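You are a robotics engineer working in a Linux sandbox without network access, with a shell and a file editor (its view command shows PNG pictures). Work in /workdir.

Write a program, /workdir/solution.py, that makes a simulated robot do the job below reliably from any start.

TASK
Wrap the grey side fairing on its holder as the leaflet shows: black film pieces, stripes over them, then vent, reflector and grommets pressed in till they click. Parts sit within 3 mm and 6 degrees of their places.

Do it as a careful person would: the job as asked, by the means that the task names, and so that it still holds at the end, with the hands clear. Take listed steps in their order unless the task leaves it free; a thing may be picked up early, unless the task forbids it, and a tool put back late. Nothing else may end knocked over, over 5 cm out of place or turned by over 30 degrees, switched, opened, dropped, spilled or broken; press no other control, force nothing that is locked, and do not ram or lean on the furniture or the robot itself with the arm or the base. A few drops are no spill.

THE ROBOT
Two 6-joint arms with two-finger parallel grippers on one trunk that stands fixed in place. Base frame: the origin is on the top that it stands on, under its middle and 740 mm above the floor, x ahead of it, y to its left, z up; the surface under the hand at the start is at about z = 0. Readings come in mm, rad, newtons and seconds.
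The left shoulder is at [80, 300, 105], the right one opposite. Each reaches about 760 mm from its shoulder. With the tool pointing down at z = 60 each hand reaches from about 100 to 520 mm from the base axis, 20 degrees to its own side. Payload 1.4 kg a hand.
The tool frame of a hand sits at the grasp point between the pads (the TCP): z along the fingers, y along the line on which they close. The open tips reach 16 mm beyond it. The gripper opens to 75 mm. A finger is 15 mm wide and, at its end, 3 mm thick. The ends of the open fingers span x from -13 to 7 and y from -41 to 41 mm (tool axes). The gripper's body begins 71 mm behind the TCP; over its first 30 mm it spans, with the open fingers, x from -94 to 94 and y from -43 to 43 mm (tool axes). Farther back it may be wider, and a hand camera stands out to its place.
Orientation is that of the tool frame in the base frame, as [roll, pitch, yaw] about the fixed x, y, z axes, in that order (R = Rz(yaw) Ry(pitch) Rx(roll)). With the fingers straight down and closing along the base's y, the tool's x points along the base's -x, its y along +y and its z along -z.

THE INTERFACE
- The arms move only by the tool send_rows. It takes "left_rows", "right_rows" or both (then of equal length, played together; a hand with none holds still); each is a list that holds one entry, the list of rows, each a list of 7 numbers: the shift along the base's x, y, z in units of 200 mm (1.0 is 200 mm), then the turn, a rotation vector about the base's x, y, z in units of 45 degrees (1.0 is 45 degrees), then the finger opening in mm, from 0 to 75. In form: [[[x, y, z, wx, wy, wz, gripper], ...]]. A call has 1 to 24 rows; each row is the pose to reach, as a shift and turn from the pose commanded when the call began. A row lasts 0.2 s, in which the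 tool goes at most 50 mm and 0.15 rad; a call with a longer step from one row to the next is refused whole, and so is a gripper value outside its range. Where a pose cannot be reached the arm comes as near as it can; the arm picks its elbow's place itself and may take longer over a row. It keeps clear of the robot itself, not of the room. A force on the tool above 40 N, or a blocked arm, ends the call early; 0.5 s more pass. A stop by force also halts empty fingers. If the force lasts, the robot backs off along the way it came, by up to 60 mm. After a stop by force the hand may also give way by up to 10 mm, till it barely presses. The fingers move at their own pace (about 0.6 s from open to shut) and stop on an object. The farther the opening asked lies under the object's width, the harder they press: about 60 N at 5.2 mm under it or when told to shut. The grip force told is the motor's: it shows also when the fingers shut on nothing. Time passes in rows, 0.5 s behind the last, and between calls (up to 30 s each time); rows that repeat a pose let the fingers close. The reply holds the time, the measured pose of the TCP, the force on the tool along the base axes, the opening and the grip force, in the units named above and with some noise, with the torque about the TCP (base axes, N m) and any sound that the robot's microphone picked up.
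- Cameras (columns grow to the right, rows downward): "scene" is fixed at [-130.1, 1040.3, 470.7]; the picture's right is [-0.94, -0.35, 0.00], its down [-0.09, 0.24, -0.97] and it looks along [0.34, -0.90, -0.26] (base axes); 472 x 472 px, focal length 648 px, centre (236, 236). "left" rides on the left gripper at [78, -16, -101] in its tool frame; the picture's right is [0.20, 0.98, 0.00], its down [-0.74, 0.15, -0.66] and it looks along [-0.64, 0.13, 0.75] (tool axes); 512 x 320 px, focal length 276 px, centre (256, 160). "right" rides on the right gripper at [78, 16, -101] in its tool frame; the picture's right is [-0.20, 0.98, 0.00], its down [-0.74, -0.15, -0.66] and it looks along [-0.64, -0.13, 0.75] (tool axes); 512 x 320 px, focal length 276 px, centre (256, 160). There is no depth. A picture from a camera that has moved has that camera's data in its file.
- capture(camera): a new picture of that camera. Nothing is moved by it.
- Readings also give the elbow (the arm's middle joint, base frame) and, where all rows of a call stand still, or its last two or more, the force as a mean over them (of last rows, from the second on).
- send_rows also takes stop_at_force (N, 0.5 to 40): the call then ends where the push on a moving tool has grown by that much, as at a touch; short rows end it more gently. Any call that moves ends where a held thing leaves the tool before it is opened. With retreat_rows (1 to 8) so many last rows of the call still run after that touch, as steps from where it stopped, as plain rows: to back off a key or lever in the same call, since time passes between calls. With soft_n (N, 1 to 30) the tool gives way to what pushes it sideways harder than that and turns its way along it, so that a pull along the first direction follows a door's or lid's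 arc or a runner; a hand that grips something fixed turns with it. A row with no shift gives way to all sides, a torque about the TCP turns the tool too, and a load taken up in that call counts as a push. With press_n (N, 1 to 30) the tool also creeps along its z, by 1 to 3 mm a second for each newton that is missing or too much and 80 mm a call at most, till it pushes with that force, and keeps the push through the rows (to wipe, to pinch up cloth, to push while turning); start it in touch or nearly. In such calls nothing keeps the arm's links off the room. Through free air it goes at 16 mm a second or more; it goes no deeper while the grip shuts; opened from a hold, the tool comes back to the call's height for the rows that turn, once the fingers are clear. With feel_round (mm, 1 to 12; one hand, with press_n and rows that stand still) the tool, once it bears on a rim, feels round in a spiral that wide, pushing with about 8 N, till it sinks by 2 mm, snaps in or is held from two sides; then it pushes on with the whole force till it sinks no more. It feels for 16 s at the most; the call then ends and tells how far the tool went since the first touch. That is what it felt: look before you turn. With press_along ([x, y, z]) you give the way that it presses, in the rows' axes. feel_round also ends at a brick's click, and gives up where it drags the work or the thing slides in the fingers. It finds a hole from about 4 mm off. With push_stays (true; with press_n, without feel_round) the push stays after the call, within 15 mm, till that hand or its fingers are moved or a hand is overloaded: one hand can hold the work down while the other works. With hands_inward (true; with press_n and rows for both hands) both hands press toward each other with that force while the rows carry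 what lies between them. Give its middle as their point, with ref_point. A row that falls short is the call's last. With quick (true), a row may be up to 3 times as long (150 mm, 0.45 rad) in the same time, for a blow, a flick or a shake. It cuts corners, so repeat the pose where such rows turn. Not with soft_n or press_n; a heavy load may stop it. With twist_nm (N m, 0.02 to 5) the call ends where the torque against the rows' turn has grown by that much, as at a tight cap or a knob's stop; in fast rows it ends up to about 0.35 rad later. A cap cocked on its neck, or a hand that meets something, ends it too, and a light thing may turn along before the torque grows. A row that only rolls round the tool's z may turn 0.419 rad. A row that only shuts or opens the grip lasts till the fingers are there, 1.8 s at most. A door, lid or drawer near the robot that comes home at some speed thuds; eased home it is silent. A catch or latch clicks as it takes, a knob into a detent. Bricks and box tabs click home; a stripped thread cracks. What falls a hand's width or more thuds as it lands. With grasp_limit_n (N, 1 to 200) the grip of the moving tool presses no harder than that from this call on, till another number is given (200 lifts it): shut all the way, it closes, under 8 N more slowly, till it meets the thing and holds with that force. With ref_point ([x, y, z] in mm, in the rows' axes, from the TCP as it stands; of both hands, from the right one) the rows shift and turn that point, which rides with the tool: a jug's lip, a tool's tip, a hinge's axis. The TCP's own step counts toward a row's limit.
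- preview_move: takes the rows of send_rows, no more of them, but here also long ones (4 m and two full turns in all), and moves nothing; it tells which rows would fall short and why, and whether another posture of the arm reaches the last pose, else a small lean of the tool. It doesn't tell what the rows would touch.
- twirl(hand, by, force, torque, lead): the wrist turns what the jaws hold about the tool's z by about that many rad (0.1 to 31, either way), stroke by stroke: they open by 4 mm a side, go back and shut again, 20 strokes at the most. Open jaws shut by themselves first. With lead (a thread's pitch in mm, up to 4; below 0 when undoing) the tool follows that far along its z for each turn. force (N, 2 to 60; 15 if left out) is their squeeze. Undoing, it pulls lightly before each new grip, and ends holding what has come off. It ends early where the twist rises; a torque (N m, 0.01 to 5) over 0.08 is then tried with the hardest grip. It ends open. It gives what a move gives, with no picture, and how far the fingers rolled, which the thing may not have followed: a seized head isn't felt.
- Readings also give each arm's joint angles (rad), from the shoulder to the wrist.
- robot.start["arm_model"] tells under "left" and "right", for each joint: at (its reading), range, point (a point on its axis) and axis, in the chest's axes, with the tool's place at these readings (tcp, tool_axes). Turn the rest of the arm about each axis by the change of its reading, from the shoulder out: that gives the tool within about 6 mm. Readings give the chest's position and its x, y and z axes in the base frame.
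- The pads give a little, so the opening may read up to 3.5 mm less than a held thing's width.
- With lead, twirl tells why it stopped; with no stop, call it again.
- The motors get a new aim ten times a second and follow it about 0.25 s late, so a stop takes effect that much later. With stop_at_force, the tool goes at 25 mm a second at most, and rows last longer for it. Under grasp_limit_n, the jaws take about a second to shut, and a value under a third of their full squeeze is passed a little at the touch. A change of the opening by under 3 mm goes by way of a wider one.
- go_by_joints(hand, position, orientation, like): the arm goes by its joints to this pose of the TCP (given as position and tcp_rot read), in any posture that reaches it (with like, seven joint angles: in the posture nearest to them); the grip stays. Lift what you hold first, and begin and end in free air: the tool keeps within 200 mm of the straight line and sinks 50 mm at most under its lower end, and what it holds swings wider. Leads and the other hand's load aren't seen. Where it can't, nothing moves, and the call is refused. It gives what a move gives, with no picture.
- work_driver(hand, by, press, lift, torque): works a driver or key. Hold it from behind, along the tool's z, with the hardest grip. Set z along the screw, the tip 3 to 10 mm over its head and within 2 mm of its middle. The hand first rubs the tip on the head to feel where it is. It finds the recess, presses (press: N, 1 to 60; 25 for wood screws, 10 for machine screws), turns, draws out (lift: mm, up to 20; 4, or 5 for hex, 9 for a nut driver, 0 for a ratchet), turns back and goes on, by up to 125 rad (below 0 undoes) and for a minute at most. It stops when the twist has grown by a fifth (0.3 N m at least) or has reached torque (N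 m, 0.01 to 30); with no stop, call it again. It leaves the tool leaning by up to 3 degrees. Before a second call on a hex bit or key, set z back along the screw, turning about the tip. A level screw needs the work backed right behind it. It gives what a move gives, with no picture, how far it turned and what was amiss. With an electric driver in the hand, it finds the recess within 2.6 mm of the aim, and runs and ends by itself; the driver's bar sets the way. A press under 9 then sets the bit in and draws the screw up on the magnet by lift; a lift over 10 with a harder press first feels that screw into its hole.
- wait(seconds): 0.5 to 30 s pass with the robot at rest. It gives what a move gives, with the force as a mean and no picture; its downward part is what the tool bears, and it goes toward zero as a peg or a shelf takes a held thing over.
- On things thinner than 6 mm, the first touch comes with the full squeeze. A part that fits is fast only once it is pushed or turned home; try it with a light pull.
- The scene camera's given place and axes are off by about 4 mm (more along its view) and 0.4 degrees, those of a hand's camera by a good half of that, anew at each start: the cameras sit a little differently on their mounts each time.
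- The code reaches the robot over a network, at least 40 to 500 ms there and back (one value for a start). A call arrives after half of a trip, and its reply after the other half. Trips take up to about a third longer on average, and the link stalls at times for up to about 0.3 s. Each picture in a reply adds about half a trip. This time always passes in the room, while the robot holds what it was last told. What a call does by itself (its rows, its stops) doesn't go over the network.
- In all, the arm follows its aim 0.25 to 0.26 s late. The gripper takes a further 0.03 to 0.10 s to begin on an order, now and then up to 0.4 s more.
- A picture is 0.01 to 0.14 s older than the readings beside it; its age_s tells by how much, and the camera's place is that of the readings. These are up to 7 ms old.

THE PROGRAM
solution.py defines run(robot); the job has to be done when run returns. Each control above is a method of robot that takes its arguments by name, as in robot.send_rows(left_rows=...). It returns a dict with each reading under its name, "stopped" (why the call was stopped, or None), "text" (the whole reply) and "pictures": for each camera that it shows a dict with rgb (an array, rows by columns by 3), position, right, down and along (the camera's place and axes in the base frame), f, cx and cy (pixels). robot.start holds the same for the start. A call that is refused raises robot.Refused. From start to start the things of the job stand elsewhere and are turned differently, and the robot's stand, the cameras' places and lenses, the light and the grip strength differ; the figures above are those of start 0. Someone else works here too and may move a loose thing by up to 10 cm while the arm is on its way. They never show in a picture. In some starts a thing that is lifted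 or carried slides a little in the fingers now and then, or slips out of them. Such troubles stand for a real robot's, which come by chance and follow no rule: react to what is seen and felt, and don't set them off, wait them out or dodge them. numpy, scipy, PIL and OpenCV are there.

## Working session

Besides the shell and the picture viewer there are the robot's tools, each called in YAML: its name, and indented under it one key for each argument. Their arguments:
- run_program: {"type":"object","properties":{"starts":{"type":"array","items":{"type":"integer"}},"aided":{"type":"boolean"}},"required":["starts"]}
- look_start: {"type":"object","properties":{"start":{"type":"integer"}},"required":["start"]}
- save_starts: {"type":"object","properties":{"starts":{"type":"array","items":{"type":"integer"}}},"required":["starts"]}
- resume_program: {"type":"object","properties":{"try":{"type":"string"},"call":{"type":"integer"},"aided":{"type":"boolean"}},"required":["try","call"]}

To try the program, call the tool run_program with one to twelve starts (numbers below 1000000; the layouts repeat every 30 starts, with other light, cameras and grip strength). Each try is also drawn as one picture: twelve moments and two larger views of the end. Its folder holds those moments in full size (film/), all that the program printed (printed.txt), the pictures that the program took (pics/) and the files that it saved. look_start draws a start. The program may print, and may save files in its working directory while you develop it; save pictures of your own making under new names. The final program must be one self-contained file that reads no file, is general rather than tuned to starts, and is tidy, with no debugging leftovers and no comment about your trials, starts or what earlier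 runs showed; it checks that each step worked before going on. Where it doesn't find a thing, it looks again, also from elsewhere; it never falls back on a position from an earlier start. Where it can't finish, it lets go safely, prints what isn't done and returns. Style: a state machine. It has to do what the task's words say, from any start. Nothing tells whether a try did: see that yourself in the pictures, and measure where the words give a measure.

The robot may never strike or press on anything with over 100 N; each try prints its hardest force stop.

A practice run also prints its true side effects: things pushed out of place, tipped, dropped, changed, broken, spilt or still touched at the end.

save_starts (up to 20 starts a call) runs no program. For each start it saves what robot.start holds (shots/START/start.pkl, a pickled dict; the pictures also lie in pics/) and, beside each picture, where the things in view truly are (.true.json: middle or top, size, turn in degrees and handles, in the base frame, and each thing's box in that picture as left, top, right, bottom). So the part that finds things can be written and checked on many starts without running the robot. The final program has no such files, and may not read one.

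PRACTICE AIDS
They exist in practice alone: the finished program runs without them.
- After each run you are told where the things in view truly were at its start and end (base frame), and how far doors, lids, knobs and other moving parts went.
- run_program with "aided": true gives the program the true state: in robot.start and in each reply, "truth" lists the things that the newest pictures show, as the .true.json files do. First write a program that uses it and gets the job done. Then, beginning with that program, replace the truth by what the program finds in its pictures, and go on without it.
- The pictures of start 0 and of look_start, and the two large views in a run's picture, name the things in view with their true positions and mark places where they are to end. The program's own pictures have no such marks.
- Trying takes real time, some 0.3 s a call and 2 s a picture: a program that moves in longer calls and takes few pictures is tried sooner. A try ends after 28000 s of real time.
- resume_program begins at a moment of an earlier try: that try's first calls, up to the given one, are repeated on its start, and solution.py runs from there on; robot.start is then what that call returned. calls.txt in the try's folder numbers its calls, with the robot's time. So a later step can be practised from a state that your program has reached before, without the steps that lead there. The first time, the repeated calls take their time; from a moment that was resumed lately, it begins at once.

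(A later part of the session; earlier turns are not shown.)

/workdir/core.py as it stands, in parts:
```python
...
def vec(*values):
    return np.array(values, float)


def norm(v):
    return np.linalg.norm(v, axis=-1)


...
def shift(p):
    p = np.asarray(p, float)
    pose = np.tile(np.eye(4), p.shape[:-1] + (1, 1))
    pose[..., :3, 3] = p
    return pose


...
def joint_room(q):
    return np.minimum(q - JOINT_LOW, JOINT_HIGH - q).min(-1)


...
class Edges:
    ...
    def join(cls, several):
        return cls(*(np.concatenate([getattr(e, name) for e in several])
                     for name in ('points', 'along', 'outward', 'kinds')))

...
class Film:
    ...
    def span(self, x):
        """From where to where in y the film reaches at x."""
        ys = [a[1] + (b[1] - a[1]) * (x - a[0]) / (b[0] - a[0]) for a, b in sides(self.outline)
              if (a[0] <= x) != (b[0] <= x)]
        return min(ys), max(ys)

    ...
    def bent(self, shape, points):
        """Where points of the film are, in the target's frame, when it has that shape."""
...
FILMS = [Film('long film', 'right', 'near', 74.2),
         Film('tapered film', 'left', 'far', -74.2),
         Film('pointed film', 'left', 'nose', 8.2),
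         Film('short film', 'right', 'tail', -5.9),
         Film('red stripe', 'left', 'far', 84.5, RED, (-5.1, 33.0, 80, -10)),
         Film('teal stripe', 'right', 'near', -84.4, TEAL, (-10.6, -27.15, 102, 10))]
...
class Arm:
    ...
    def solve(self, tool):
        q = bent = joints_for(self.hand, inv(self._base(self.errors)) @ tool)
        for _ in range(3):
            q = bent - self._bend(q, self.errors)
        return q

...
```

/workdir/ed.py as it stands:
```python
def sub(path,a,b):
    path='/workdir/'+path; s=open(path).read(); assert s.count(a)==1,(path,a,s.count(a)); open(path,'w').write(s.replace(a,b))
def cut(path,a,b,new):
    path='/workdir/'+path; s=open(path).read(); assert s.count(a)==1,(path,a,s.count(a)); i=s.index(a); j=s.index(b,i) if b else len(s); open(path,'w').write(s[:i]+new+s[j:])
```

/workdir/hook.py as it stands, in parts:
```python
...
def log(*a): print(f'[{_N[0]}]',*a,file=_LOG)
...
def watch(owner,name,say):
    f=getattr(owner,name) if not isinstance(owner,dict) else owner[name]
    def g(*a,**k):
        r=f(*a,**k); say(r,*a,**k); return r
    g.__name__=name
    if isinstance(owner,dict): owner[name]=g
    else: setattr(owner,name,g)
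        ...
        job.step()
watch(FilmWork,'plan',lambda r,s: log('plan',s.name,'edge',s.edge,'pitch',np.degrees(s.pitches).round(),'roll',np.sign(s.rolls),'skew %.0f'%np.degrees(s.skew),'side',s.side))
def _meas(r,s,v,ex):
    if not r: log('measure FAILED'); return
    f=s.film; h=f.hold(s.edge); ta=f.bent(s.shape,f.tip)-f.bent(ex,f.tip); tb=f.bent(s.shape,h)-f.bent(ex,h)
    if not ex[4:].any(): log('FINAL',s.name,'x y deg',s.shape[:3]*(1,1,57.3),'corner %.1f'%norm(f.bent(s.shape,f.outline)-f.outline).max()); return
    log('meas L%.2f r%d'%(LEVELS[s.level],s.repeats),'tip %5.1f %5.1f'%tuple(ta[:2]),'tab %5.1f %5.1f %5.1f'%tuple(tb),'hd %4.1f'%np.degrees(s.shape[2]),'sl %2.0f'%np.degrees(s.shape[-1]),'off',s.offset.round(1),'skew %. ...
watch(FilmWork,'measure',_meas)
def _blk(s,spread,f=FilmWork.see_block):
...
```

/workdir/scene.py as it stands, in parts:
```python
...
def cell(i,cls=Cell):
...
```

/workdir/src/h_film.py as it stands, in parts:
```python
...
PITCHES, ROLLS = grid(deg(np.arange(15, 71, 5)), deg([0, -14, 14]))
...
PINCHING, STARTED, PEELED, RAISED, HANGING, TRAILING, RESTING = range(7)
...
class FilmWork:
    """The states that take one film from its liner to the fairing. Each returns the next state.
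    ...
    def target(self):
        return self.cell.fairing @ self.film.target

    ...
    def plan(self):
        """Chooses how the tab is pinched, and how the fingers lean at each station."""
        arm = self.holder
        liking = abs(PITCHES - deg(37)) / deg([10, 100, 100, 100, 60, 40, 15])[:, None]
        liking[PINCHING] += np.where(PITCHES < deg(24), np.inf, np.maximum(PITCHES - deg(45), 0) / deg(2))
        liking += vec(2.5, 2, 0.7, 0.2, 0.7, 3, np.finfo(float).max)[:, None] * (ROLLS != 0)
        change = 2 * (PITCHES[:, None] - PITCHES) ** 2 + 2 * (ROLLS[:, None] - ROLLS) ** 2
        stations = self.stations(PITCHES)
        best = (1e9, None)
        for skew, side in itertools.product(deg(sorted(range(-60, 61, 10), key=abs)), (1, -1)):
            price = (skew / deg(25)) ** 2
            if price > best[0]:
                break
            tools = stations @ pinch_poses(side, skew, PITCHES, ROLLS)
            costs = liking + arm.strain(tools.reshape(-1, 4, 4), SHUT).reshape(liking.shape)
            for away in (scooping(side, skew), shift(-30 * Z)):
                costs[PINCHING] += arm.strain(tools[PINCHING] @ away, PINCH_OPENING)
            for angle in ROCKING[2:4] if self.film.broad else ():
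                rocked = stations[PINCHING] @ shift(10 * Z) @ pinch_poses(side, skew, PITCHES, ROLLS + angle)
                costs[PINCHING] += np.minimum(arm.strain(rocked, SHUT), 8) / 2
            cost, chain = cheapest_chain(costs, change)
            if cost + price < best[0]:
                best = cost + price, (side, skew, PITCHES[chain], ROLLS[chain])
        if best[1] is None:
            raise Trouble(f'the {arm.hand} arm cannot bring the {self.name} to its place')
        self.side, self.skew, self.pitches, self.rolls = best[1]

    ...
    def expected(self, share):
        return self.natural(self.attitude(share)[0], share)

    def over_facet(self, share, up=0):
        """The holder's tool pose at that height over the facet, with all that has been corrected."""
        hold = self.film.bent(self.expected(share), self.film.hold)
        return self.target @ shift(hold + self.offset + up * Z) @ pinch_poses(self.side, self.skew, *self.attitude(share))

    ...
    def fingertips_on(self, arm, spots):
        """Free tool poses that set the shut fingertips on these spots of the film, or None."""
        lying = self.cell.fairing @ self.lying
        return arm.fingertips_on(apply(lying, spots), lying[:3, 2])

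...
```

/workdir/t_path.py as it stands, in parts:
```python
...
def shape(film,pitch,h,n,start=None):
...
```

```bash
cd /workdir && cat src/a_head.py src/b_arm.py src/c_see.py
```

```text
"""Wraps the grey side fairing: four black films, two stripes, then vent, reflector and grommets.

The job is a state machine (class Job, at the end). Everything is found with the hand cameras by
fitting shape models to edges in the pictures; the fits to the fairing also calibrate the arms.
Lengths are in mm, angles in rad, poses are 4 x 4 matrices in the base frame. A tool pose has
its origin between the fingertips.
"""
import contextlib
import copy
import functools
import itertools

import cv2
import numpy as np
from scipy.optimize import minimize
from scipy.sparse.csgraph import dijkstra
from scipy.spatial.transform import Rotation

# ---------------------------------------------------------------------------------- geometry

X, Y, Z = np.eye(3)
deg = np.radians


def vec(*values):
    return np.array(values, float)


def norm(v):
    return np.linalg.norm(v, axis=-1)


def unit(v):
    return v / np.maximum(norm(v), 1e-9)[..., None]


def shift(p):
    p = np.asarray(p, float)
    pose = np.tile(np.eye(4), p.shape[:-1] + (1, 1))
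    pose[..., :3, 3] = p
    return pose


def turn(axis, angle=1.0):
    """Pose(s) turned by angle about axis; without an angle, axis is a rotation vector."""
    w = np.asarray(angle, float)[..., None] * axis
    pose = shift(np.zeros(w.shape))
    pose[..., :3, :3] = Rotation.from_rotvec(w.reshape(-1, 3)).as_matrix().reshape(w.shape + (3,))
    return pose


def frame(origin, x, z):
    """Pose(s) with this z axis and an x axis as near to x as can be."""
    origin, x, z = np.broadcast_arrays(origin, x, unit(z))
    y = unit(np.cross(z, x))
    pose = shift(origin)
    pose[..., :3, :3] = np.stack([np.cross(y, z), y, z], -1)
    return pose


def place(pose):
    return pose[..., :3, 3]


def rotvec(pose):
    r = pose[..., :3, :3]
    return Rotation.from_matrix(r.reshape(-1, 3, 3)).as_rotvec().reshape(r.shape[:-1])


def inv(pose):
    return np.linalg.inv(pose)


def apply(pose, points):
    """Points, given in the frame of the pose(s), in the frame outside it."""
    moved = points @ np.swapaxes(pose[..., :3, :3], -1, -2)
    return moved + (place(pose) if np.ndim(points) == 1 else place(pose)[..., None, :])


def nudge(step):
    """The small pose with this shift and rotation vector."""
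    return shift(step[..., :3]) @ turn(step[..., 3:])


def step_of(pose):
    return np.concatenate([place(pose), rotvec(pose)], -1)


def spaced(a, b, spacing, least=1):
    """Evenly spaced fractions of the way from a to b, without the start."""
    count = max(least, int(np.ceil(norm(np.subtract(b, a)) / spacing)))
    return np.arange(1, count + 1) / count


def between(a, b, fractions):
    """Poses on the straight way from pose a to pose b."""
    poses = turn(rotvec(b @ inv(a)), fractions) @ a
    poses[..., :3, 3] = place(a) + np.asarray(fractions)[..., None] * (place(b) - place(a))
    return poses


def line_through(poses):
    """Poses close together on the straight lines from the first pose through the others."""
    return np.concatenate([between(a, b, spaced(place(a), place(b), 6, 3)) for a, b in zip(poses, poses[1:])])


def grid(*axes):
    """All combinations of the values, as one flat array for each axis."""
    return [a.ravel() for a in np.meshgrid(*axes, indexing='ij')]


def corners(low, high):
    return np.array(list(itertools.product(*zip(low, high))), float)


def sides(polygon):
    return zip(polygon, np.roll(polygon, -1, 0))


class Solid:
    """A convex body, given by its planes (outward normal, offset)."""

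    def __init__(self, planes):
        self.planes = np.asarray(planes, float)

    @classmethod
    def box(cls, low, high):
        return cls(np.c_[np.vstack([np.eye(3), -np.eye(3)]), np.r_[high, np.negative(low)]])

    def at(self, pose):
        normals = self.planes[:, :3] @ pose[:3, :3].T
        return Solid(np.c_[normals, self.planes[:, 3] + normals @ place(pose)])

    def distance(self, points):
        return (points @ self.planes[:, :3].T - self.planes[:, 3]).max(-1)

    def hides(self, points, eye, slack=0.4):
        """Which points lie behind the body, seen from eye."""
        out = points @ self.planes[:, :3].T - self.planes[:, 3] + slack
        rate = (eye - points) @ self.planes[:, :3].T
        cross = -out / np.where(abs(rate) < 1e-9, 1e-9, rate)
        enter = np.where(rate < 0, cross, 0).max(-1)
        leave = np.where(rate >= 0, cross, 1).min(-1)
        return np.maximum(enter, 0) < np.minimum(leave, 1)


# --------------------------------------------------------------------------- shape of an arm

SIDE = {'left': 1, 'right': -1}
JOINT_AXES = (Z, Y, Y, Y, X, Z)
JOINT_LOW = vec(-2.58, -1.535, 0.40, -1.535, -1.535, -2.059)
JOINT_HIGH = vec(2.58, 2.059, 3.054, 1.535, 1.535, 2.059)
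LINKS = np.array([(20, 0, 0), (0, 0, 264.03), (-60.03, 0, 245), (0, 0, 74.04), (0, 0, 0)], float)
WRIST_TO_TIP = vec(44, 0, 182.28)
TIP_TO_TCP = shift([0, 0, -16])
LINK_MASSES = ((1, 1.4, (0, 0, 132)), (2, 1.0, (-30, 0, 122)), (3, 0.45, (0, 0, 37)),
               (4, 0.4, (0, 0, 0)), (5, 0.7, (15, 0, 70)))
# Balls (link, x, y, z, radius) that cover the arm behind the gripper.
ARM_BALLS = np.array([(1, 0, 0, 90, 48), (1, 0, 0, 150, 48), (1, 0, 0, 210, 52), (2, -15, 0, 0, 68),
                      (2, -60, 0, 50, 52), (2, -60, 0, 105, 44), (2, -60, 0, 155, 42),
                      (2, -60, 0, 200, 42), (3, 0, 0, 0, 50), (3, -62, 0, 66, 54),
                      (5, 0, 0, -5, 40), (5, 0, 0, 28, 38), (5, 0, 0, 60, 38)], float)
WRIST_BALL = 9
# Cuts through a finger of the shut gripper: z, then from where to where it reaches in x and in y.
FINGER = np.array([(0, -6, 5.6, 0.2, 3.1), (-21.3, -24, 5.7, 0.4, 5.4), (-51, -51, 6.3, 2.4, 16.7),
                   (-61, -66, 6, 2, 25), (-68, -90, 6, 0, 28), (-82, -93, 6, 0, 28)])
GRIPPER_BODY = ((-93, -44, -102), (5, 44, -80))


def shoulder(hand):
    return vec(60, 300 * SIDE[hand], 105)


def link_poses(hand, q):
    """Poses of the six links and, last, of the tool, for joint angles q[..., 6]."""
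    poses = [shift(shoulder(hand)) @ turn(Z, q[..., 0])]
    for joint in range(1, 6):
        poses.append(poses[-1] @ shift(LINKS[joint - 1]) @ turn(JOINT_AXES[joint], q[..., joint]))
    return poses + [poses[-1] @ shift(WRIST_TO_TIP)]


def joints_for(hand, tool):
    """Joint angles that put the tool at the pose(s); out of reach, the elbow is past its limit."""
    wrist = apply(tool, -WRIST_TO_TIP) - shoulder(hand)
    swing = np.arctan2(wrist[..., 1], wrist[..., 0])
    m = turn(Z, -swing) @ tool
    pitch = (np.arctan2(m[..., 0, 2], m[..., 2, 2]) + 1) % (2 * np.pi) - 1
    out = norm(wrist[..., :2]) - LINKS[0, 0] - LINKS[3, 2] * np.sin(pitch)
    up = wrist[..., 2] - LINKS[3, 2] * np.cos(pitch)
    upper, fore = norm(LINKS[1:3])
    bend = np.arccos(np.clip((out ** 2 + up ** 2 - upper ** 2 - fore ** 2) / (2 * upper * fore), -1, 1))
    lift = np.arctan2(out, up) - np.arctan2(fore * np.sin(bend), upper + fore * np.cos(bend))
    elbow = bend - np.arctan2(LINKS[2, 0], LINKS[2, 2])
    return np.stack([swing, lift, elbow, pitch - lift - elbow, np.arcsin(np.clip(-m[..., 1, 2], -1, 1)),
                     np.arctan2(m[..., 1, 0], m[..., 1, 1])], -1)


def joint_room(q):
    return np.minimum(q - JOINT_LOW, JOINT_HIGH - q).min(-1)


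def gravity_torques(hand, q):
    poses = link_poses(hand, q)
    torques = np.zeros(q.shape)
    for link, mass, centre in LINK_MASSES:
        centre = apply(poses[link], vec(*centre))
        for joint in range(1, link + 1):
            moment = np.cross(centre - place(poses[joint]), -9.81e-3 * mass * Z)
            torques[..., joint] += (moment * (poses[joint][..., :3, :3] @ JOINT_AXES[joint])).sum(-1)
    return torques


def finger_pieces(opening):
    """Convex pieces (their corners, tool frame) of both fingers, from the tips back."""
    pieces = []
    for sign in (1, -1):
        rings = [[(x, sign * (opening / 2 + y), z) for x in (x0, x1) for y in (y0, y1)]
                 for z, x0, x1, y0, y1 in FINGER]
        pieces += [np.array(a + b) for a, b in zip(rings, rings[1:])]
    return pieces


def gripper_balls(hand, opening):
    """Balls (x, y, z, radius; tool frame) on the gripper, with more room the farther from the tips."""
    balls = []
    for z in (0, -4, -9, -16, -25, -36, -48, -60, -68, -80):
        x0, x1, y0, y1 = (np.interp(-z, -FINGER[:, 0], column) for column in FINGER.T[1:])
        for x in np.linspace(x0, x1, 2 + int((x1 - x0) / 24)):
            balls += [(x, sign * (opening / 2 + y), z, -0.07 * z) for sign in (1, -1) for y in (y0, y1)]
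    balls += [(x, y, -92, 16) for x in (-86, -57, -29, 0) for y in (-36, 0, 36)]
    side = SIDE[hand]
    return np.array(balls + [(81, -16 * side, -122, 24), (45, -12 * side, -126, 14), (10, -6 * side, -128, 14)])


def gripper_bulk(hand, opening):
    """Coarser balls on the gripper, as wide as the robot's guard against meeting itself takes it."""
    return np.array([(-48, 0, -72, 73), (81, -17 * SIDE[hand], -126, 34), (35, -10 * SIDE[hand], -126, 16)]
                    + [(x, sign * opening / 2, z, r) for x, z, r in ((0, -6, 5), (-8, -22, 15)) for sign in (1, -1)])


# ---------------------------------------------------------------------------------- pictures

WIDTH, HEIGHT = 512, 320
WOOD = vec(1.22, 1.04, 0.74)
# What marks an edge: weights on the rise, from inside to outside, of brightness, warmth and redness.
DARK = [(3.3, 0, 0)] * 2
BRIGHT = [(-3.3, 0, 0)] * 2
CREASE = [(9, 0, 0), (-9, 0, 0)]
GREY = [(0, 3.5, 0)] * 2
WOODEN = [(0, -3.5, 0)] * 2
DARK_GREY = [(3.3, 0, 0), (0, 3.5, 0)]
RED = [(0, 0, -1.5)] * 2
TEAL = [(0, 0, 1.8)] * 2
ORANGE = [(0, -1.2, 0)] * 2


def sample(image, pixels):
    """The image at pixels[n, ..., 2]."""
    flat = (pixels.reshape(len(pixels), -1, 2) - 0.5).astype(np.float32)
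    values = cv2.remap(image, flat[..., 0], flat[..., 1], cv2.INTER_LINEAR, borderMode=cv2.BORDER_REPLICATE)
    return values.reshape(pixels.shape[:-1] + image.shape[2:])


def fill(image, polygon, value=1):
    points = np.round((np.clip(polygon, -4000, 4000) - 0.5) * 8).astype(np.int32)
    cv2.fillConvexPoly(image, cv2.convexHull(points), value, cv2.LINE_8, 3)


def wood_colour(rgb):
    """Colour of the bench in this picture, or None if too little of it shows."""
    pixels = cv2.blur(rgb, (3, 3))[::3, ::3].reshape(-1, 3) + 3.0
    warm, red = np.log(pixels[:, 0] / pixels[:, 2]), np.log(pixels[:, 0] / pixels[:, 1])
    wood = (warm > 0.34) & (warm < 0.75) & (red > 0.08) & (red < 0.36) & (pixels[:, 1] > 30)
    return np.median(pixels[wood], 0) if wood.mean() > 0.05 else None


class View:
    """A picture as brightness (the bench is 1), warmth and redness, with its camera's pose."""

    def __init__(self, rgb, wood, focal, camera):
        r, g, b = cv2.split((rgb * (WOOD / wood)).astype(np.float32))
        self.layers = np.dstack([(r + g + b) / 3, cv2.GaussianBlur(r - b, (0, 0), 0.6),
                                 cv2.GaussianBlur(r - g, (0, 0), 0.6)])
        self.focal, self.camera = focal, camera
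        self.covered = np.zeros((HEIGHT, WIDTH), np.uint8)

    @property
    def eye(self):
        return place(self.camera)

    def depth(self, points):
        return (points - self.eye) @ self.camera[:3, 2]

    def project(self, points):
        p = (points - self.eye) @ self.camera[:3, :3]
        return p[..., :2] / np.maximum(p[..., 2:], 1) * self.focal + (WIDTH / 2, HEIGHT / 2)

    def ray(self, pixels):
        flat = (pixels - vec(WIDTH / 2, HEIGHT / 2)) / self.focal
        return unit(flat @ self.camera[:3, :2].T + self.camera[:3, 2])

    def on_level(self, pixels, z):
        ray = self.ray(pixels)
        return self.eye + ray * (z - self.eye[2]) / np.minimum(ray[..., 2:], -1e-3)

    def shows(self, points, border=3):
        """Which points are in the picture and not behind the robot."""
        pixels = self.project(points)
        inside = ((pixels > border) & (pixels < (WIDTH - border, HEIGHT - border))).all(-1)
        column, row = np.moveaxis(np.where(inside[..., None], pixels, 0).astype(int), -1, 0)
        return inside & (self.depth(points) > 20) & (self.covered[row, column] == 0)

    def cover(self, pieces, grow):
        mask = np.zeros_like(self.covered)
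        for piece in pieces:
            if self.depth(piece).max() > 10:
                fill(mask, self.project(piece))
        self.covered |= cv2.dilate(mask, np.ones((2 * grow + 1,) * 2, np.uint8))

    def without(self, pieces, grow):
        """A copy of the view with these pieces covered."""
        view = copy.copy(self)
        view.covered = self.covered.copy()
        view.cover(pieces, grow)
        return view

    def colours(self, pixels=None):
        """Brightness, and warmth and redness relative to it, at the pixels or in the whole picture."""
        smooth = cv2.GaussianBlur(self.layers, (0, 0), 0.8)
        light, warm, red = np.moveaxis(smooth if pixels is None else sample(smooth, pixels), -1, 0)
        return light, warm / (light + 0.1), red / (light + 0.1)


class Edges:
    """Points on a model's edges, each with its direction, the way out and the kind of its contrast."""

    def __init__(self, points, along, outward, kinds):
        self.points, self.along, self.outward = points, along, outward
        self.kinds = np.broadcast_to(kinds, (len(points), 2, 3))

    def __getitem__(self, chosen):
        return Edges(self.points[chosen], self.along[chosen], self.outward[chosen], self.kinds[chosen])

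    def __len__(self):
        return len(self.points)

    @classmethod
    def join(cls, several):
        return cls(*(np.concatenate([getattr(e, name) for e in several])
                     for name in ('points', 'along', 'outward', 'kinds')))

    @classmethod
    def line(cls, a, b, kind, spacing, up=Z):
        """The edge from a to b of a face that lies on its left."""
        t = spaced(a, b, spacing, 2)[:-1, None]
        along = np.tile(unit(b - a), (len(t), 1))
        return cls(a + t * (b - a), along, unit(np.cross(along, up)), kind)

    @classmethod
    def polygon(cls, points, kind, spacing, up=Z):
        return cls.join([cls.line(a, b, kind, spacing, up) for a, b in sides(points)])

    @classmethod
    def circle(cls, centre, radius, kind, count=12):
        outward = apply(turn(Z, np.arange(count) * 2 * np.pi / count), X)
        return cls(centre + radius * outward, np.cross(Z, outward), outward, kind)

    @classmethod
    def outline(cls, pieces, kinds, view, pose, spacing=2.5):
        """The silhouette of convex pieces at that pose, a point every few pixels."""
        flat = [view.project(apply(pose, piece)) for piece in pieces]
        hulls = [cv2.convexHull(u.astype(np.float32), returnPoints=False)[:, 0] for u in flat]
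        eye = apply(inv(pose), view.eye)
        found = []
        for piece, u, hull, kind in zip(pieces, flat, hulls, kinds):
            following = np.roll(hull, -1)
            ends = np.r_[0, np.cumsum(norm(u[following] - u[hull]))]
            at = np.arange(spacing / 2, min(ends[-1], 3000), spacing)
            k = np.searchsorted(ends, at) - 1
            a, b = piece[hull[k]], piece[following[k]]
            points = a + ((at - ends[k]) / np.diff(ends)[k])[:, None] * (b - a)
            found.append(cls(points, unit(b - a), unit(np.cross(b - a, points - eye)), kind))
        edges = cls.join(found)
        pixel = np.median(norm(edges.points - eye)) / view.focal
        probe = view.project(apply(pose, edges.points + 1.5 * pixel * edges.outward))
        free = np.ones(len(edges), bool)
        for u, hull in zip(flat, hulls):
            a, side = u[hull], u[np.roll(hull, -1)] - u[hull]
            off = probe[:, None] - a
            free &= (side[:, 0] * off[..., 1] - side[:, 1] * off[..., 0]).min(1) < 0
        return edges[free]

    def at(self, pose):
        r = pose[:3, :3].T
        return Edges(apply(pose, self.points), self.along @ r, self.outward @ r, self.kinds)

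    def facing(self, eye):
        return (unit(eye - self.points) * self.outward).sum(-1)


def search_edges(view, edges, reach):
    """Looks across each edge for its contrast: the edge's normal in the picture, how many pixels
    out the contrast lies, and whether it was found."""
    pixels = view.project(edges.points)
    along = unit(view.project(edges.points + 0.5 * edges.along) - pixels)
    normal = along[:, ::-1] * (1, -1)
    normal *= np.sign(((view.project(edges.points + 0.5 * edges.outward) - pixels) * normal).sum(1))[:, None]
    offsets = np.arange(-reach - 1.5, reach + 1.6, 0.5)
    spots = pixels[:, None] + offsets[:, None] * normal[:, None]
    profile = sample(view.layers, spots[:, :, None] + vec(-1, 0, 1)[:, None] * along[:, None, None]).mean(2)
    rise, offsets = profile[:, 4:] - profile[:, :-4], offsets[2:-2]
    score = np.einsum('nsc,nkc->nsk', rise, edges.kinds).max(-1)
    contrast = score / (0.5 * (profile[:, 4:, 0] + profile[:, :-4, 0]) + 0.15)
    peak = (score[:, 1:-1] >= score[:, :-2]) & (score[:, 1:-1] >= score[:, 2:])
    liking = np.minimum(contrast, 1.2 + 0.2 * contrast) * np.exp(-0.5 * (offsets / reach) ** 2)
    best = np.argmax(liking[:, 1:-1] * peak, 1) + 1
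    rows = np.arange(len(best))
    before, here, after = (score[rows, best + k] for k in (-1, 0, 1))
    fine = 0.25 * (before - after) / np.minimum(before - 2 * here + after, -1e-6)
    return normal, offsets[best] + np.clip(fine, -0.5, 0.5), peak[rows, best - 1] & (contrast[rows, best] > 0.35)


def best_step(slopes, misses, found, reach, prior, strayed):
    """A robust least-squares step toward found edges, its information, and how many of them then agree."""
    step = np.zeros(len(prior))
    for scale in (reach / 2, reach / 3, reach / 5, reach / 5):
        weights = found / (1 + ((misses - slopes @ step) / scale) ** 2) / max(0.6, reach / 3) ** 2
        info = (slopes.T * weights) @ slopes
        step = np.linalg.solve(info + prior, slopes.T @ (weights * misses) - prior @ strayed)
    return step, info, int((found & (abs(misses - slopes @ step) < 1)).sum())


class Fit:
    """Fits a model's pose to the edges in some views.

    edges_in(view, pose) gives the edges, in the model's frame, that the view should show. spread is
    how far the pose may stray from the first guess (shift and turn, model axes), and reaches are
    the search widths in pixels, one for each round.
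    """

    def __init__(self, views, edges_in, pose, spread, reaches):
        self.pose, prior = pose, np.diag(1 / np.square(spread))
        for reach in reaches:
            rows = [self._measure(view, edges_in(view, self.pose), reach) for view in views]
            slopes, misses, found = (np.concatenate(column) for column in zip(*rows))
            step, self.info, self.found = best_step(slopes, misses, found, reach, prior, step_of(inv(pose) @ self.pose))
            self.pose = self.pose @ nudge(step)
        self.seen = len(found)
        self.share = self.found / max(self.seen, 1)

    def _measure(self, view, edges, reach):
        edges = edges[view.shows(apply(self.pose, edges.points))]
        if not len(edges):
            return np.zeros((0, 6)), np.zeros(0), np.zeros(0, bool)
        placed = edges.at(self.pose)
        normal, misses, found = search_edges(view, placed, reach)
        pixels = view.project(placed.points)
        slope = np.stack([((view.project(placed.points + 0.1 * axis) - pixels) * normal).sum(1) / 0.1
                          for axis in self.pose[:3, :3].T], 1)
        return np.c_[slope, np.cross(edges.points, slope)], misses, found


def match_plan(view, z, low, high, evidence, pattern, headings, cell=4.0):
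    """Finds a pattern on the level z within an area: its best pose and how well it matches.

    evidence(light, warm, red) rates the picture's colours; pattern holds (polygon, weight) pairs,
    each drawn over the ones before it.
    """
    x, y = np.meshgrid(np.arange(low[0], high[0], cell), np.arange(low[1], high[1], cell))
    points = np.dstack([x, y, np.full(x.shape, z)])
    plan = (evidence(*view.colours(view.project(points))) * view.shows(points)).astype(np.float32)
    half = int(max(norm(polygon[:, :2]).max() for polygon, _ in pattern) / cell) + 1
    best = (None, -np.inf)
    for heading in headings:
        kernel = np.zeros((2 * half + 1,) * 2, np.float32)
        for polygon, weight in pattern:
            fill(kernel, apply(turn(Z, heading), polygon)[:, :2] / cell + half + 0.5, weight)
        score = cv2.filter2D(plan, -1, kernel / abs(kernel).sum(), borderType=cv2.BORDER_CONSTANT)
        spot = np.unravel_index(score.argmax(), score.shape)
        if score[spot] > best[1]:
            best = shift(points[spot] * (1, 1, 0)) @ turn(Z, heading), score[spot]
    return best
```

```bash
cd /workdir && cat ed.py scene.py lg.sh && python3 - <<'E'
from ed import *
sub('hook.py',"""log('plan',s.name,'edge',s.edge,'pitch'""","""log('plan',s.name,'pitch'""")
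cut('hook.py',"def _meas(r,s,v,ex):","watch(FilmWork,'measure',_meas)","""def _meas(r,s,v,ex):
    if not r: log('measure FAILED'); return
    f=s.film; h=f.hold; tip=vec(f.length/2,0,0); ta=f.bent(s.shape,tip)-f.bent(ex,tip); tb=f.bent(s.shape,h)-f.bent(ex,h)
    if not ex[4:].any(): log('FINAL',s.name,'x y deg',s.shape[:3]*(1,1,57.3),'corner %.1f'%norm(f.bent(s.shape,f.outline)-f.outline).max()); return
    log('meas S%.2f r%d'%(s.share,s.looks),'tip %5.1f %5.1f'%tuple(ta[:2]),'tab %5.1f %5.1f %5.1f'%tuple(tb),'hd %4.1f'%np.degrees(s.shape[2]),'sl %2.0f'%np.degrees(s.shape[-1]),'off',s.offset.round(1),'skew %.0f'%np.degrees(s.skew),'F' if s.fairing is not s.cell.fairing else '-')
""")
E
grep -n "_meas" hook.py
```

```text
def sub(path,a,b):
    path='/workdir/'+path; s=open(path).read(); assert s.count(a)==1,(path,a,s.count(a)); open(path,'w').write(s.replace(a,b))
def cut(path,a,b,new):
    path='/workdir/'+path; s=open(path).read(); assert s.count(a)==1,(path,a,s.count(a)); i=s.index(a); j=s.index(b,i) if b else len(s); open(path,'w').write(s[:i]+new+s[j:])
"""a Cell with the true poses of a layout, for planning tests"""
from core import *
import pickle, tl
np.set_printoptions(precision=2,suppress=True,linewidth=200)
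FIX={7:(318,-241),13:(318,9),17:(318,9),26:(318,9)}
RB={8:(451,-378,-96),21:(454,-399,-87),23:(459,-430,-90)}
class R:
    def __init__(s,i): s.start=pickle.load(open(f'/workdir/shots/{i}/start.pkl','rb'))
def cell(i,cls=Cell):
    c=cls(R(i)); T=tl.things(i); f=[t for t in T if 'grey side' in t['name']]
    if f: F=shift([*f[0]['centre'][:2],0])
    else:
        for n,off in (('slotted rack',(67,-524)),('fittings board',(157,11)),('side fairing leaflet',(351,11))):
            g=[t for t in T if t['name']==n]
            if g: F=shift([*(vec(*g[0]['centre'][:2])-off),0]); break
    if i in FIX: F=shift([*FIX[i],0])
    c.calibration.fairing=F@turn(Z,deg(-90)); c.bench.set_fairing(c.fairing); del c.bench.solids['unknown']
    for t in T:
        if t['name']=='liner block':
            h='left' if t['centre'][1]>F[1,3] else 'right'; c.blocks[h]=shift([*t['centre'][:2],0])@turn(Z,deg(t['yaw']+90)); c.bench.set_block(h,c.blocks[h])
    if i in RB: c.set_block('right',shift([*RB[i][:2],0])@turn(Z,deg(RB[i][2]+90)))
    c.things=T
    return c

def why(a,q,opening):
    c,r=a.balls(q[None],opening); d={n:(s.distance(c[0])-r) for n,s in a.bench.solids.items()}; n=min(d,key=lambda n:d[n].min())
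    return f'q {np.degrees(q).round()} jroom {joint_room(q):.2f} room {a.room(q[None],opening,alone=True)[0]:.1f} {n} {d[n].min():.1f} ball {d[n].argmin()}/{len(r)}'
#!/bin/bash
# lg.sh RUN from-call [pattern to drop]
awk -v a=${2:-0} '/^\[[0-9]+\]/{n=substr($1,2)+0} n>=a' runs/$1/log.txt | grep -v -E "${3:- fit }|^  File|^    |STATE (next|begin)|^$|cpu" | cut -c1-${W:-170}
59:def _meas(r,s,v,ex):
64:watch(FilmWork,'measure',_meas)
```

```bash
cd /workdir && python3 - <<'E'
from ed import *
sub('src/h_film.py',"liking += vec(2.5, 2, 0.7, 0.2, 0.7, 3, np.finfo(float).max)[:, None] * (ROLLS != 0)","liking += np.where(ROLLS != 0, vec(2.5, 2, 0.7, 0.2, 0.7, 3, np.inf)[:, None], 0)")
E
cat > t_plan.py <<'E'
from scene import *
import sys,time
for i in map(int,sys.argv[1:] or range(30)):
    c=cell(i); out=[]
    for f in FILMS:
        if f.hand not in c.blocks: out.append('?'); continue
        w=FilmWork(c,f)
        try: w.plan()
        except Trouble: out.append('FAIL'); continue
        s="%+d p%d/%d s%d r"%(w.side,*np.degrees(w.pitches[[0,6]]).round(),round(np.degrees(w.skew)))+"".join(str(int(r!=0)) for r in w.rolls)
        h=w.holder; h.q=h.solve(w.over_facet(0)); h.opening=h.grip=0; w.shape=w.expected(0)
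        pitch=w.pitches[RESTING]
        away = shift(w.target[:3, :3] @ (34 * vec(-np.cos(pitch), 0, np.sin(pitch)))) @ w.over_facet(0)
        h.claim=[h.solve(away)]
        x = f.length / 2 - 11
        t=w.fingertips_on(w.helper, vec(x, np.mean(f.span(x)), 0)[None])
        s+=' j%.2f'%joint_room(h.claim[0])+(' NOPIN' if t is None else ' l%.0f'%np.degrees(np.arccos(min(1,-t[0][:3,2]@w.target[:3,2]))))
        h.claim=[]
        out.append(s)
    print(i,' | '.join(out),flush=True)
E
python3 build.py && (python3 t_plan.py $(seq 0 14) > /tmp/p1.txt 2>&1 & python3 t_plan.py $(seq 15 29) > /tmp/p2.txt 2>&1; wait; cat /tmp/p1.txt /tmp/p2.txt)
```

```text
0 +1 p35/60 s0 r0000000 j0.19 l15 | +1 p50/25 s-20 r0000000 j-0.01 l15 | +1 p55/45 s0 r0000000 j0.04 l30 | +1 p35/55 s0 r0000000 j0.09 NOPIN | -1 p45/40 s-10 r0000000 j0.57 l15 | +1 p40/70 s-10 r1000000 j0.54 l45
1 +1 p35/35 s0 r0000000 j0.73 l0 | -1 p35/35 s0 r0000000 j0.08 l15 | -1 p35/50 s-10 r0000000 j0.18 l30 | +1 p35/50 s0 r0000000 j0.64 l45 | -1 p35/35 s0 r0000000 j0.38 l15 | +1 p35/35 s-10 r0000000 j0.50 l0
2 +1 p35/35 s0 r0000000 j0.67 l0 | -1 p35/35 s0 r0000000 j0.46 l15 | -1 p35/55 s10 r0000000 j0.80 l30 | +1 p35/40 s-20 r0000000 j0.43 l30 | -1 p35/35 s0 r0000000 j0.54 l15 | +1 p35/40 s-30 r0000000 j0.15 l15
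3 +1 p35/35 s0 r0000000 j0.67 l0 | -1 p35/35 s0 r0000000 j0.46 l15 | -1 p35/55 s10 r0000000 j0.80 l30 | +1 p35/40 s-20 r0000000 j0.43 l30 | -1 p35/35 s0 r0000000 j0.54 l15 | +1 p35/35 s-10 r0000000 j0.40 l0
4 +1 p35/35 s0 r0000000 j0.67 l0 | -1 p35/35 s-10 r0000000 j0.04 l15 | -1 p35/55 s10 r0000000 j0.80 l30 | +1 p35/40 s-30 r0000000 j0.23 l30 | -1 p35/35 s0 r0000000 j0.54 l15 | +1 p35/35 s-10 r0000000 j0.40 l0
5 +1 p35/35 s0 r0000000 j0.60 l0 | +1 p35/30 s10 r0000000 j0.07 l15 | -1 p40/45 s0 r0000000 j0.59 l15 | +1 p35/60 s10 r0000000 j0.24 NOPIN | -1 p40/35 s0 r0000000 j0.57 l15 | +1 p35/35 s-10 r0000000 j0.43 l0
6 +1 p35/35 s0 r0000000 j0.67 l0 | -1 p35/35 s0 r0000000 j0.46 l15 | -1 p35/40 s10 r0000000 j0.51 l15 | +1 p35/60 s-10 r0000000 j0.78 NOPIN | -1 p35/35 s0 r0000000 j0.54 l15 | +1 p35/35 s0 r0000000 j0.59 l0
7 +1 p35/50 s10 r0000000 j-0.03 l15 | +1 p35/35 s10 r0000000 j0.29 l15 | -1 p35/45 s0 r0000000 j0.81 l15 | +1 p35/40 s-30 r0000000 j0.17 NOPIN | +1 p35/35 s0 r0000000 j0.25 l15 | +1 p35/30 s-10 r0000000 j0.15 l15
8 +1 p35/35 s0 r0000000 j0.60 l0 | -1 p35/35 s0 r0000000 j0.56 l15 | -1 p35/45 s0 r0000000 j0.59 l15 | +1 p35/40 s-20 r0000000 j0.37 l30 | -1 p35/35 s0 r0000000 j0.57 l15 | +1 p35/35 s0 r0000000 j0.60 l0
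9 +1 p35/35 s20 r0000000 j0.74 l0 | +1 p35/15 s20 r0000000 j-0.08 l15 | -1 p40/60 s-10 r0000000 j0.22 l45 | -1 p35/45 s-20 r0000000 j0.02 l15 | -1 p40/35 s10 r0000000 j0.60 l15 | +1 p35/35 s0 r0000000 j0.66 l0
10 +1 p35/35 s0 r0000000 j0.60 l0 | -1 p35/35 s-10 r0000000 j0.21 l15 | -1 p35/45 s0 r0000000 j0.59 l15 | +1 p35/40 s-30 r0000000 j0.38 l30 | -1 p35/35 s0 r0000000 j0.57 l15 | +1 p35/35 s0 r0000000 j0.60 l0
11 +1 p35/35 s0 r0000000 j0.67 l0 | +1 p35/30 s20 r0000000 j0.08 l15 | -1 p35/40 s0 r0000000 j0.46 l15 | +1 p35/40 s-30 r0000000 j0.23 l30 | -1 p35/35 s0 r0000000 j0.54 l15 | +1 p35/35 s0 r0000000 j0.59 l0
12 +1 p35/35 s0 r0000000 j0.68 l0 | -1 p35/35 s0 r0000000 j0.27 l15 | -1 p35/45 s0 r0000000 j0.53 l30 | +1 p35/50 s10 r0000000 j0.57 l45 | -1 p35/35 s0 r0000000 j0.53 l15 | +1 p35/35 s-10 r0000000 j0.42 l0
13 +1 p35/35 s0 r0000000 j0.68 l0 | -1 p35/35 s0 r0000000 j0.27 l15 | -1 p35/55 s10 r0000000 j0.73 l30 | +1 p35/60 s-10 r0000000 j0.77 NOPIN | -1 p35/35 s0 r0000000 j0.53 l15 | +1 p35/35 s0 r0000000 j0.60 l0
14 +1 p35/35 s0 r0000000 j0.67 l0 | -1 p35/35 s0 r0000000 j0.46 l15 | -1 p35/45 s0 r0000000 j0.55 l15 | +1 p35/60 s-10 r0000000 j0.78 NOPIN | -1 p35/35 s0 r0000000 j0.54 l15 | +1 p35/35 s0 r0000000 j0.59 l0
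15 +1 p35/35 s0 r0000000 j0.37 l0 | +1 p35/35 s10 r0000000 j0.13 l15 | +1 p35/40 s20 r0000000 j0.12 l15 | +1 p35/50 s0 r0000000 j0.20 l45 | -1 p35/35 s0 r0000000 j0.61 l15 | +1 p35/35 s-10 r0000000 j0.50 l0
16 +1 p35/35 s0 r0000000 j0.60 l0 | +1 p35/30 s10 r0000000 j0.07 l15 | +1 p35/40 s20 r0000000 j0.01 l15 | +1 p35/40 s-20 r0000000 j0.37 l30 | -1 p35/35 s0 r0000000 j0.57 l15 | +1 p35/35 s0 r0000000 j0.60 l0
17 +1 p35/35 s0 r0000000 j0.68 l0 | -1 p35/35 s0 r0000000 j0.27 l15 | -1 p35/55 s10 r0000000 j0.73 l30 | +1 p35/40 s-20 r0000000 j0.35 l30 | -1 p35/35 s0 r0000000 j0.53 l15 | +1 p35/35 s-10 r0000000 j0.42 l0
18 +1 p35/35 s0 r0000000 j0.67 l0 | +1 p35/30 s20 r0000000 j0.08 l15 | -1 p35/60 s0 r0000000 j0.74 l45 | +1 p35/50 s0 r0000000 j0.57 l45 | -1 p35/35 s0 r0000000 j0.54 l15 | +1 p35/35 s0 r0000000 j0.59 l0
19 +1 p35/35 s0 r0000000 j0.67 l0 | -1 p35/35 s0 r0000000 j0.46 l15 | -1 p35/45 s-10 r0000000 j0.53 l30 | +1 p35/50 s0 r0000000 j0.57 l45 | -1 p35/35 s0 r0000000 j0.54 l15 | +1 p35/35 s-10 r0000000 j0.40 l0
20 +1 p35/40 s-10 r0000000 j0.36 l0 | +1 p35/35 s0 r0000000 j0.08 l15 | -1 p35/45 s0 r0000000 j0.70 l15 | +1 p35/55 s10 r0000000 j0.10 NOPIN | +1 p35/35 s0 r0000000 j0.16 l15 | +1 p35/55 s-20 r0000000 j0.41 l15
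21 +1 p35/35 s0 r0000000 j0.60 l0 | +1 p35/30 s10 r0000000 j0.07 l15 | +1 p35/40 s20 r0000000 j0.01 l15 | +1 p35/50 s0 r0000000 j0.40 l45 | +1 p45/35 s30 r0000000 j0.29 l15 | +1 p35/35 s-10 r0000000 j0.43 l0
22 +1 p35/35 s0 r0000000 j0.60 l0 | -1 p40/35 s0 r0000000 j0.56 l15 | -1 p35/40 s0 r0000000 j0.50 l15 | +1 p35/40 s-20 r0000000 j0.37 l30 | -1 p35/35 s0 r0000000 j0.57 l15 | +1 p35/35 s-10 r0000000 j0.43 l0
23 +1 p35/35 s0 r0000000 j0.37 l0 | -1 p40/35 s-10 r0000000 j0.34 l15 | +1 p35/45 s20 r0000000 j0.08 l15 | +1 p35/45 s-20 r0000000 j0.46 l45 | -1 p35/35 s0 r0000000 j0.61 l15 | +1 p35/35 s-10 r0000000 j0.50 l0
24 +1 p35/35 s0 r0000000 j0.37 l0 | +1 p35/35 s10 r0000000 j0.13 l15 | +1 p35/40 s20 r0000000 j0.12 l15 | +1 p35/55 s0 r0000000 j0.25 NOPIN | -1 p35/35 s0 r0000000 j0.61 l15 | +1 p35/35 s-10 r0000000 j0.50 l0
25 +1 p35/35 s0 r0000000 j0.67 l0 | +1 p40/30 s20 r0000000 j0.08 l15 | -1 p45/40 s-20 r1000000 j0.19 l15 | +1 p35/40 s-20 r0000000 j0.43 l30 | +1 p50/20 s0 r0000000 j-0.05 l15 | +1 p35/35 s-10 r0000000 j0.40 l0
26 +1 p35/35 s0 r0000000 j0.68 l0 | -1 p40/30 s-10 r0000000 j-0.08 l15 | -1 p40/45 s10 r0000000 j0.54 l30 | +1 p35/50 s0 r0000000 j0.59 l45 | -1 p40/35 s0 r0000000 j0.53 l15 | +1 p35/35 s-10 r0000000 j0.42 l0
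27 +1 p35/35 s0 r0000000 j0.67 l0 | -1 p40/35 s0 r0000000 j0.46 l15 | -1 p35/45 s0 r0000000 j0.55 l15 | +1 p35/40 s-20 r0000000 j0.43 l30 | -1 p35/35 s0 r0000000 j0.54 l15 | +1 p35/35 s-10 r0000000 j0.40 l0
28 +1 p35/35 s0 r0000000 j0.73 l0 | -1 p40/35 s0 r0000000 j0.08 l15 | -1 p35/55 s10 r0000000 j0.68 l30 | +1 p35/50 s10 r0000000 j0.57 l45 | -1 p35/35 s0 r0000000 j0.38 l15 | +1 p35/35 s-20 r0000000 j0.36 l0
29 +1 p35/35 s0 r0000000 j0.37 l0 | +1 p35/35 s10 r0000000 j0.13 l15 | +1 p35/40 s20 r0000000 j0.12 l15 | +1 p35/55 s-20 r0000000 j0.61 l45 | -1 p35/35 s0 r0000000 j0.61 l15 | +1 p35/35 s-20 r0000000 j0.34 l0
```

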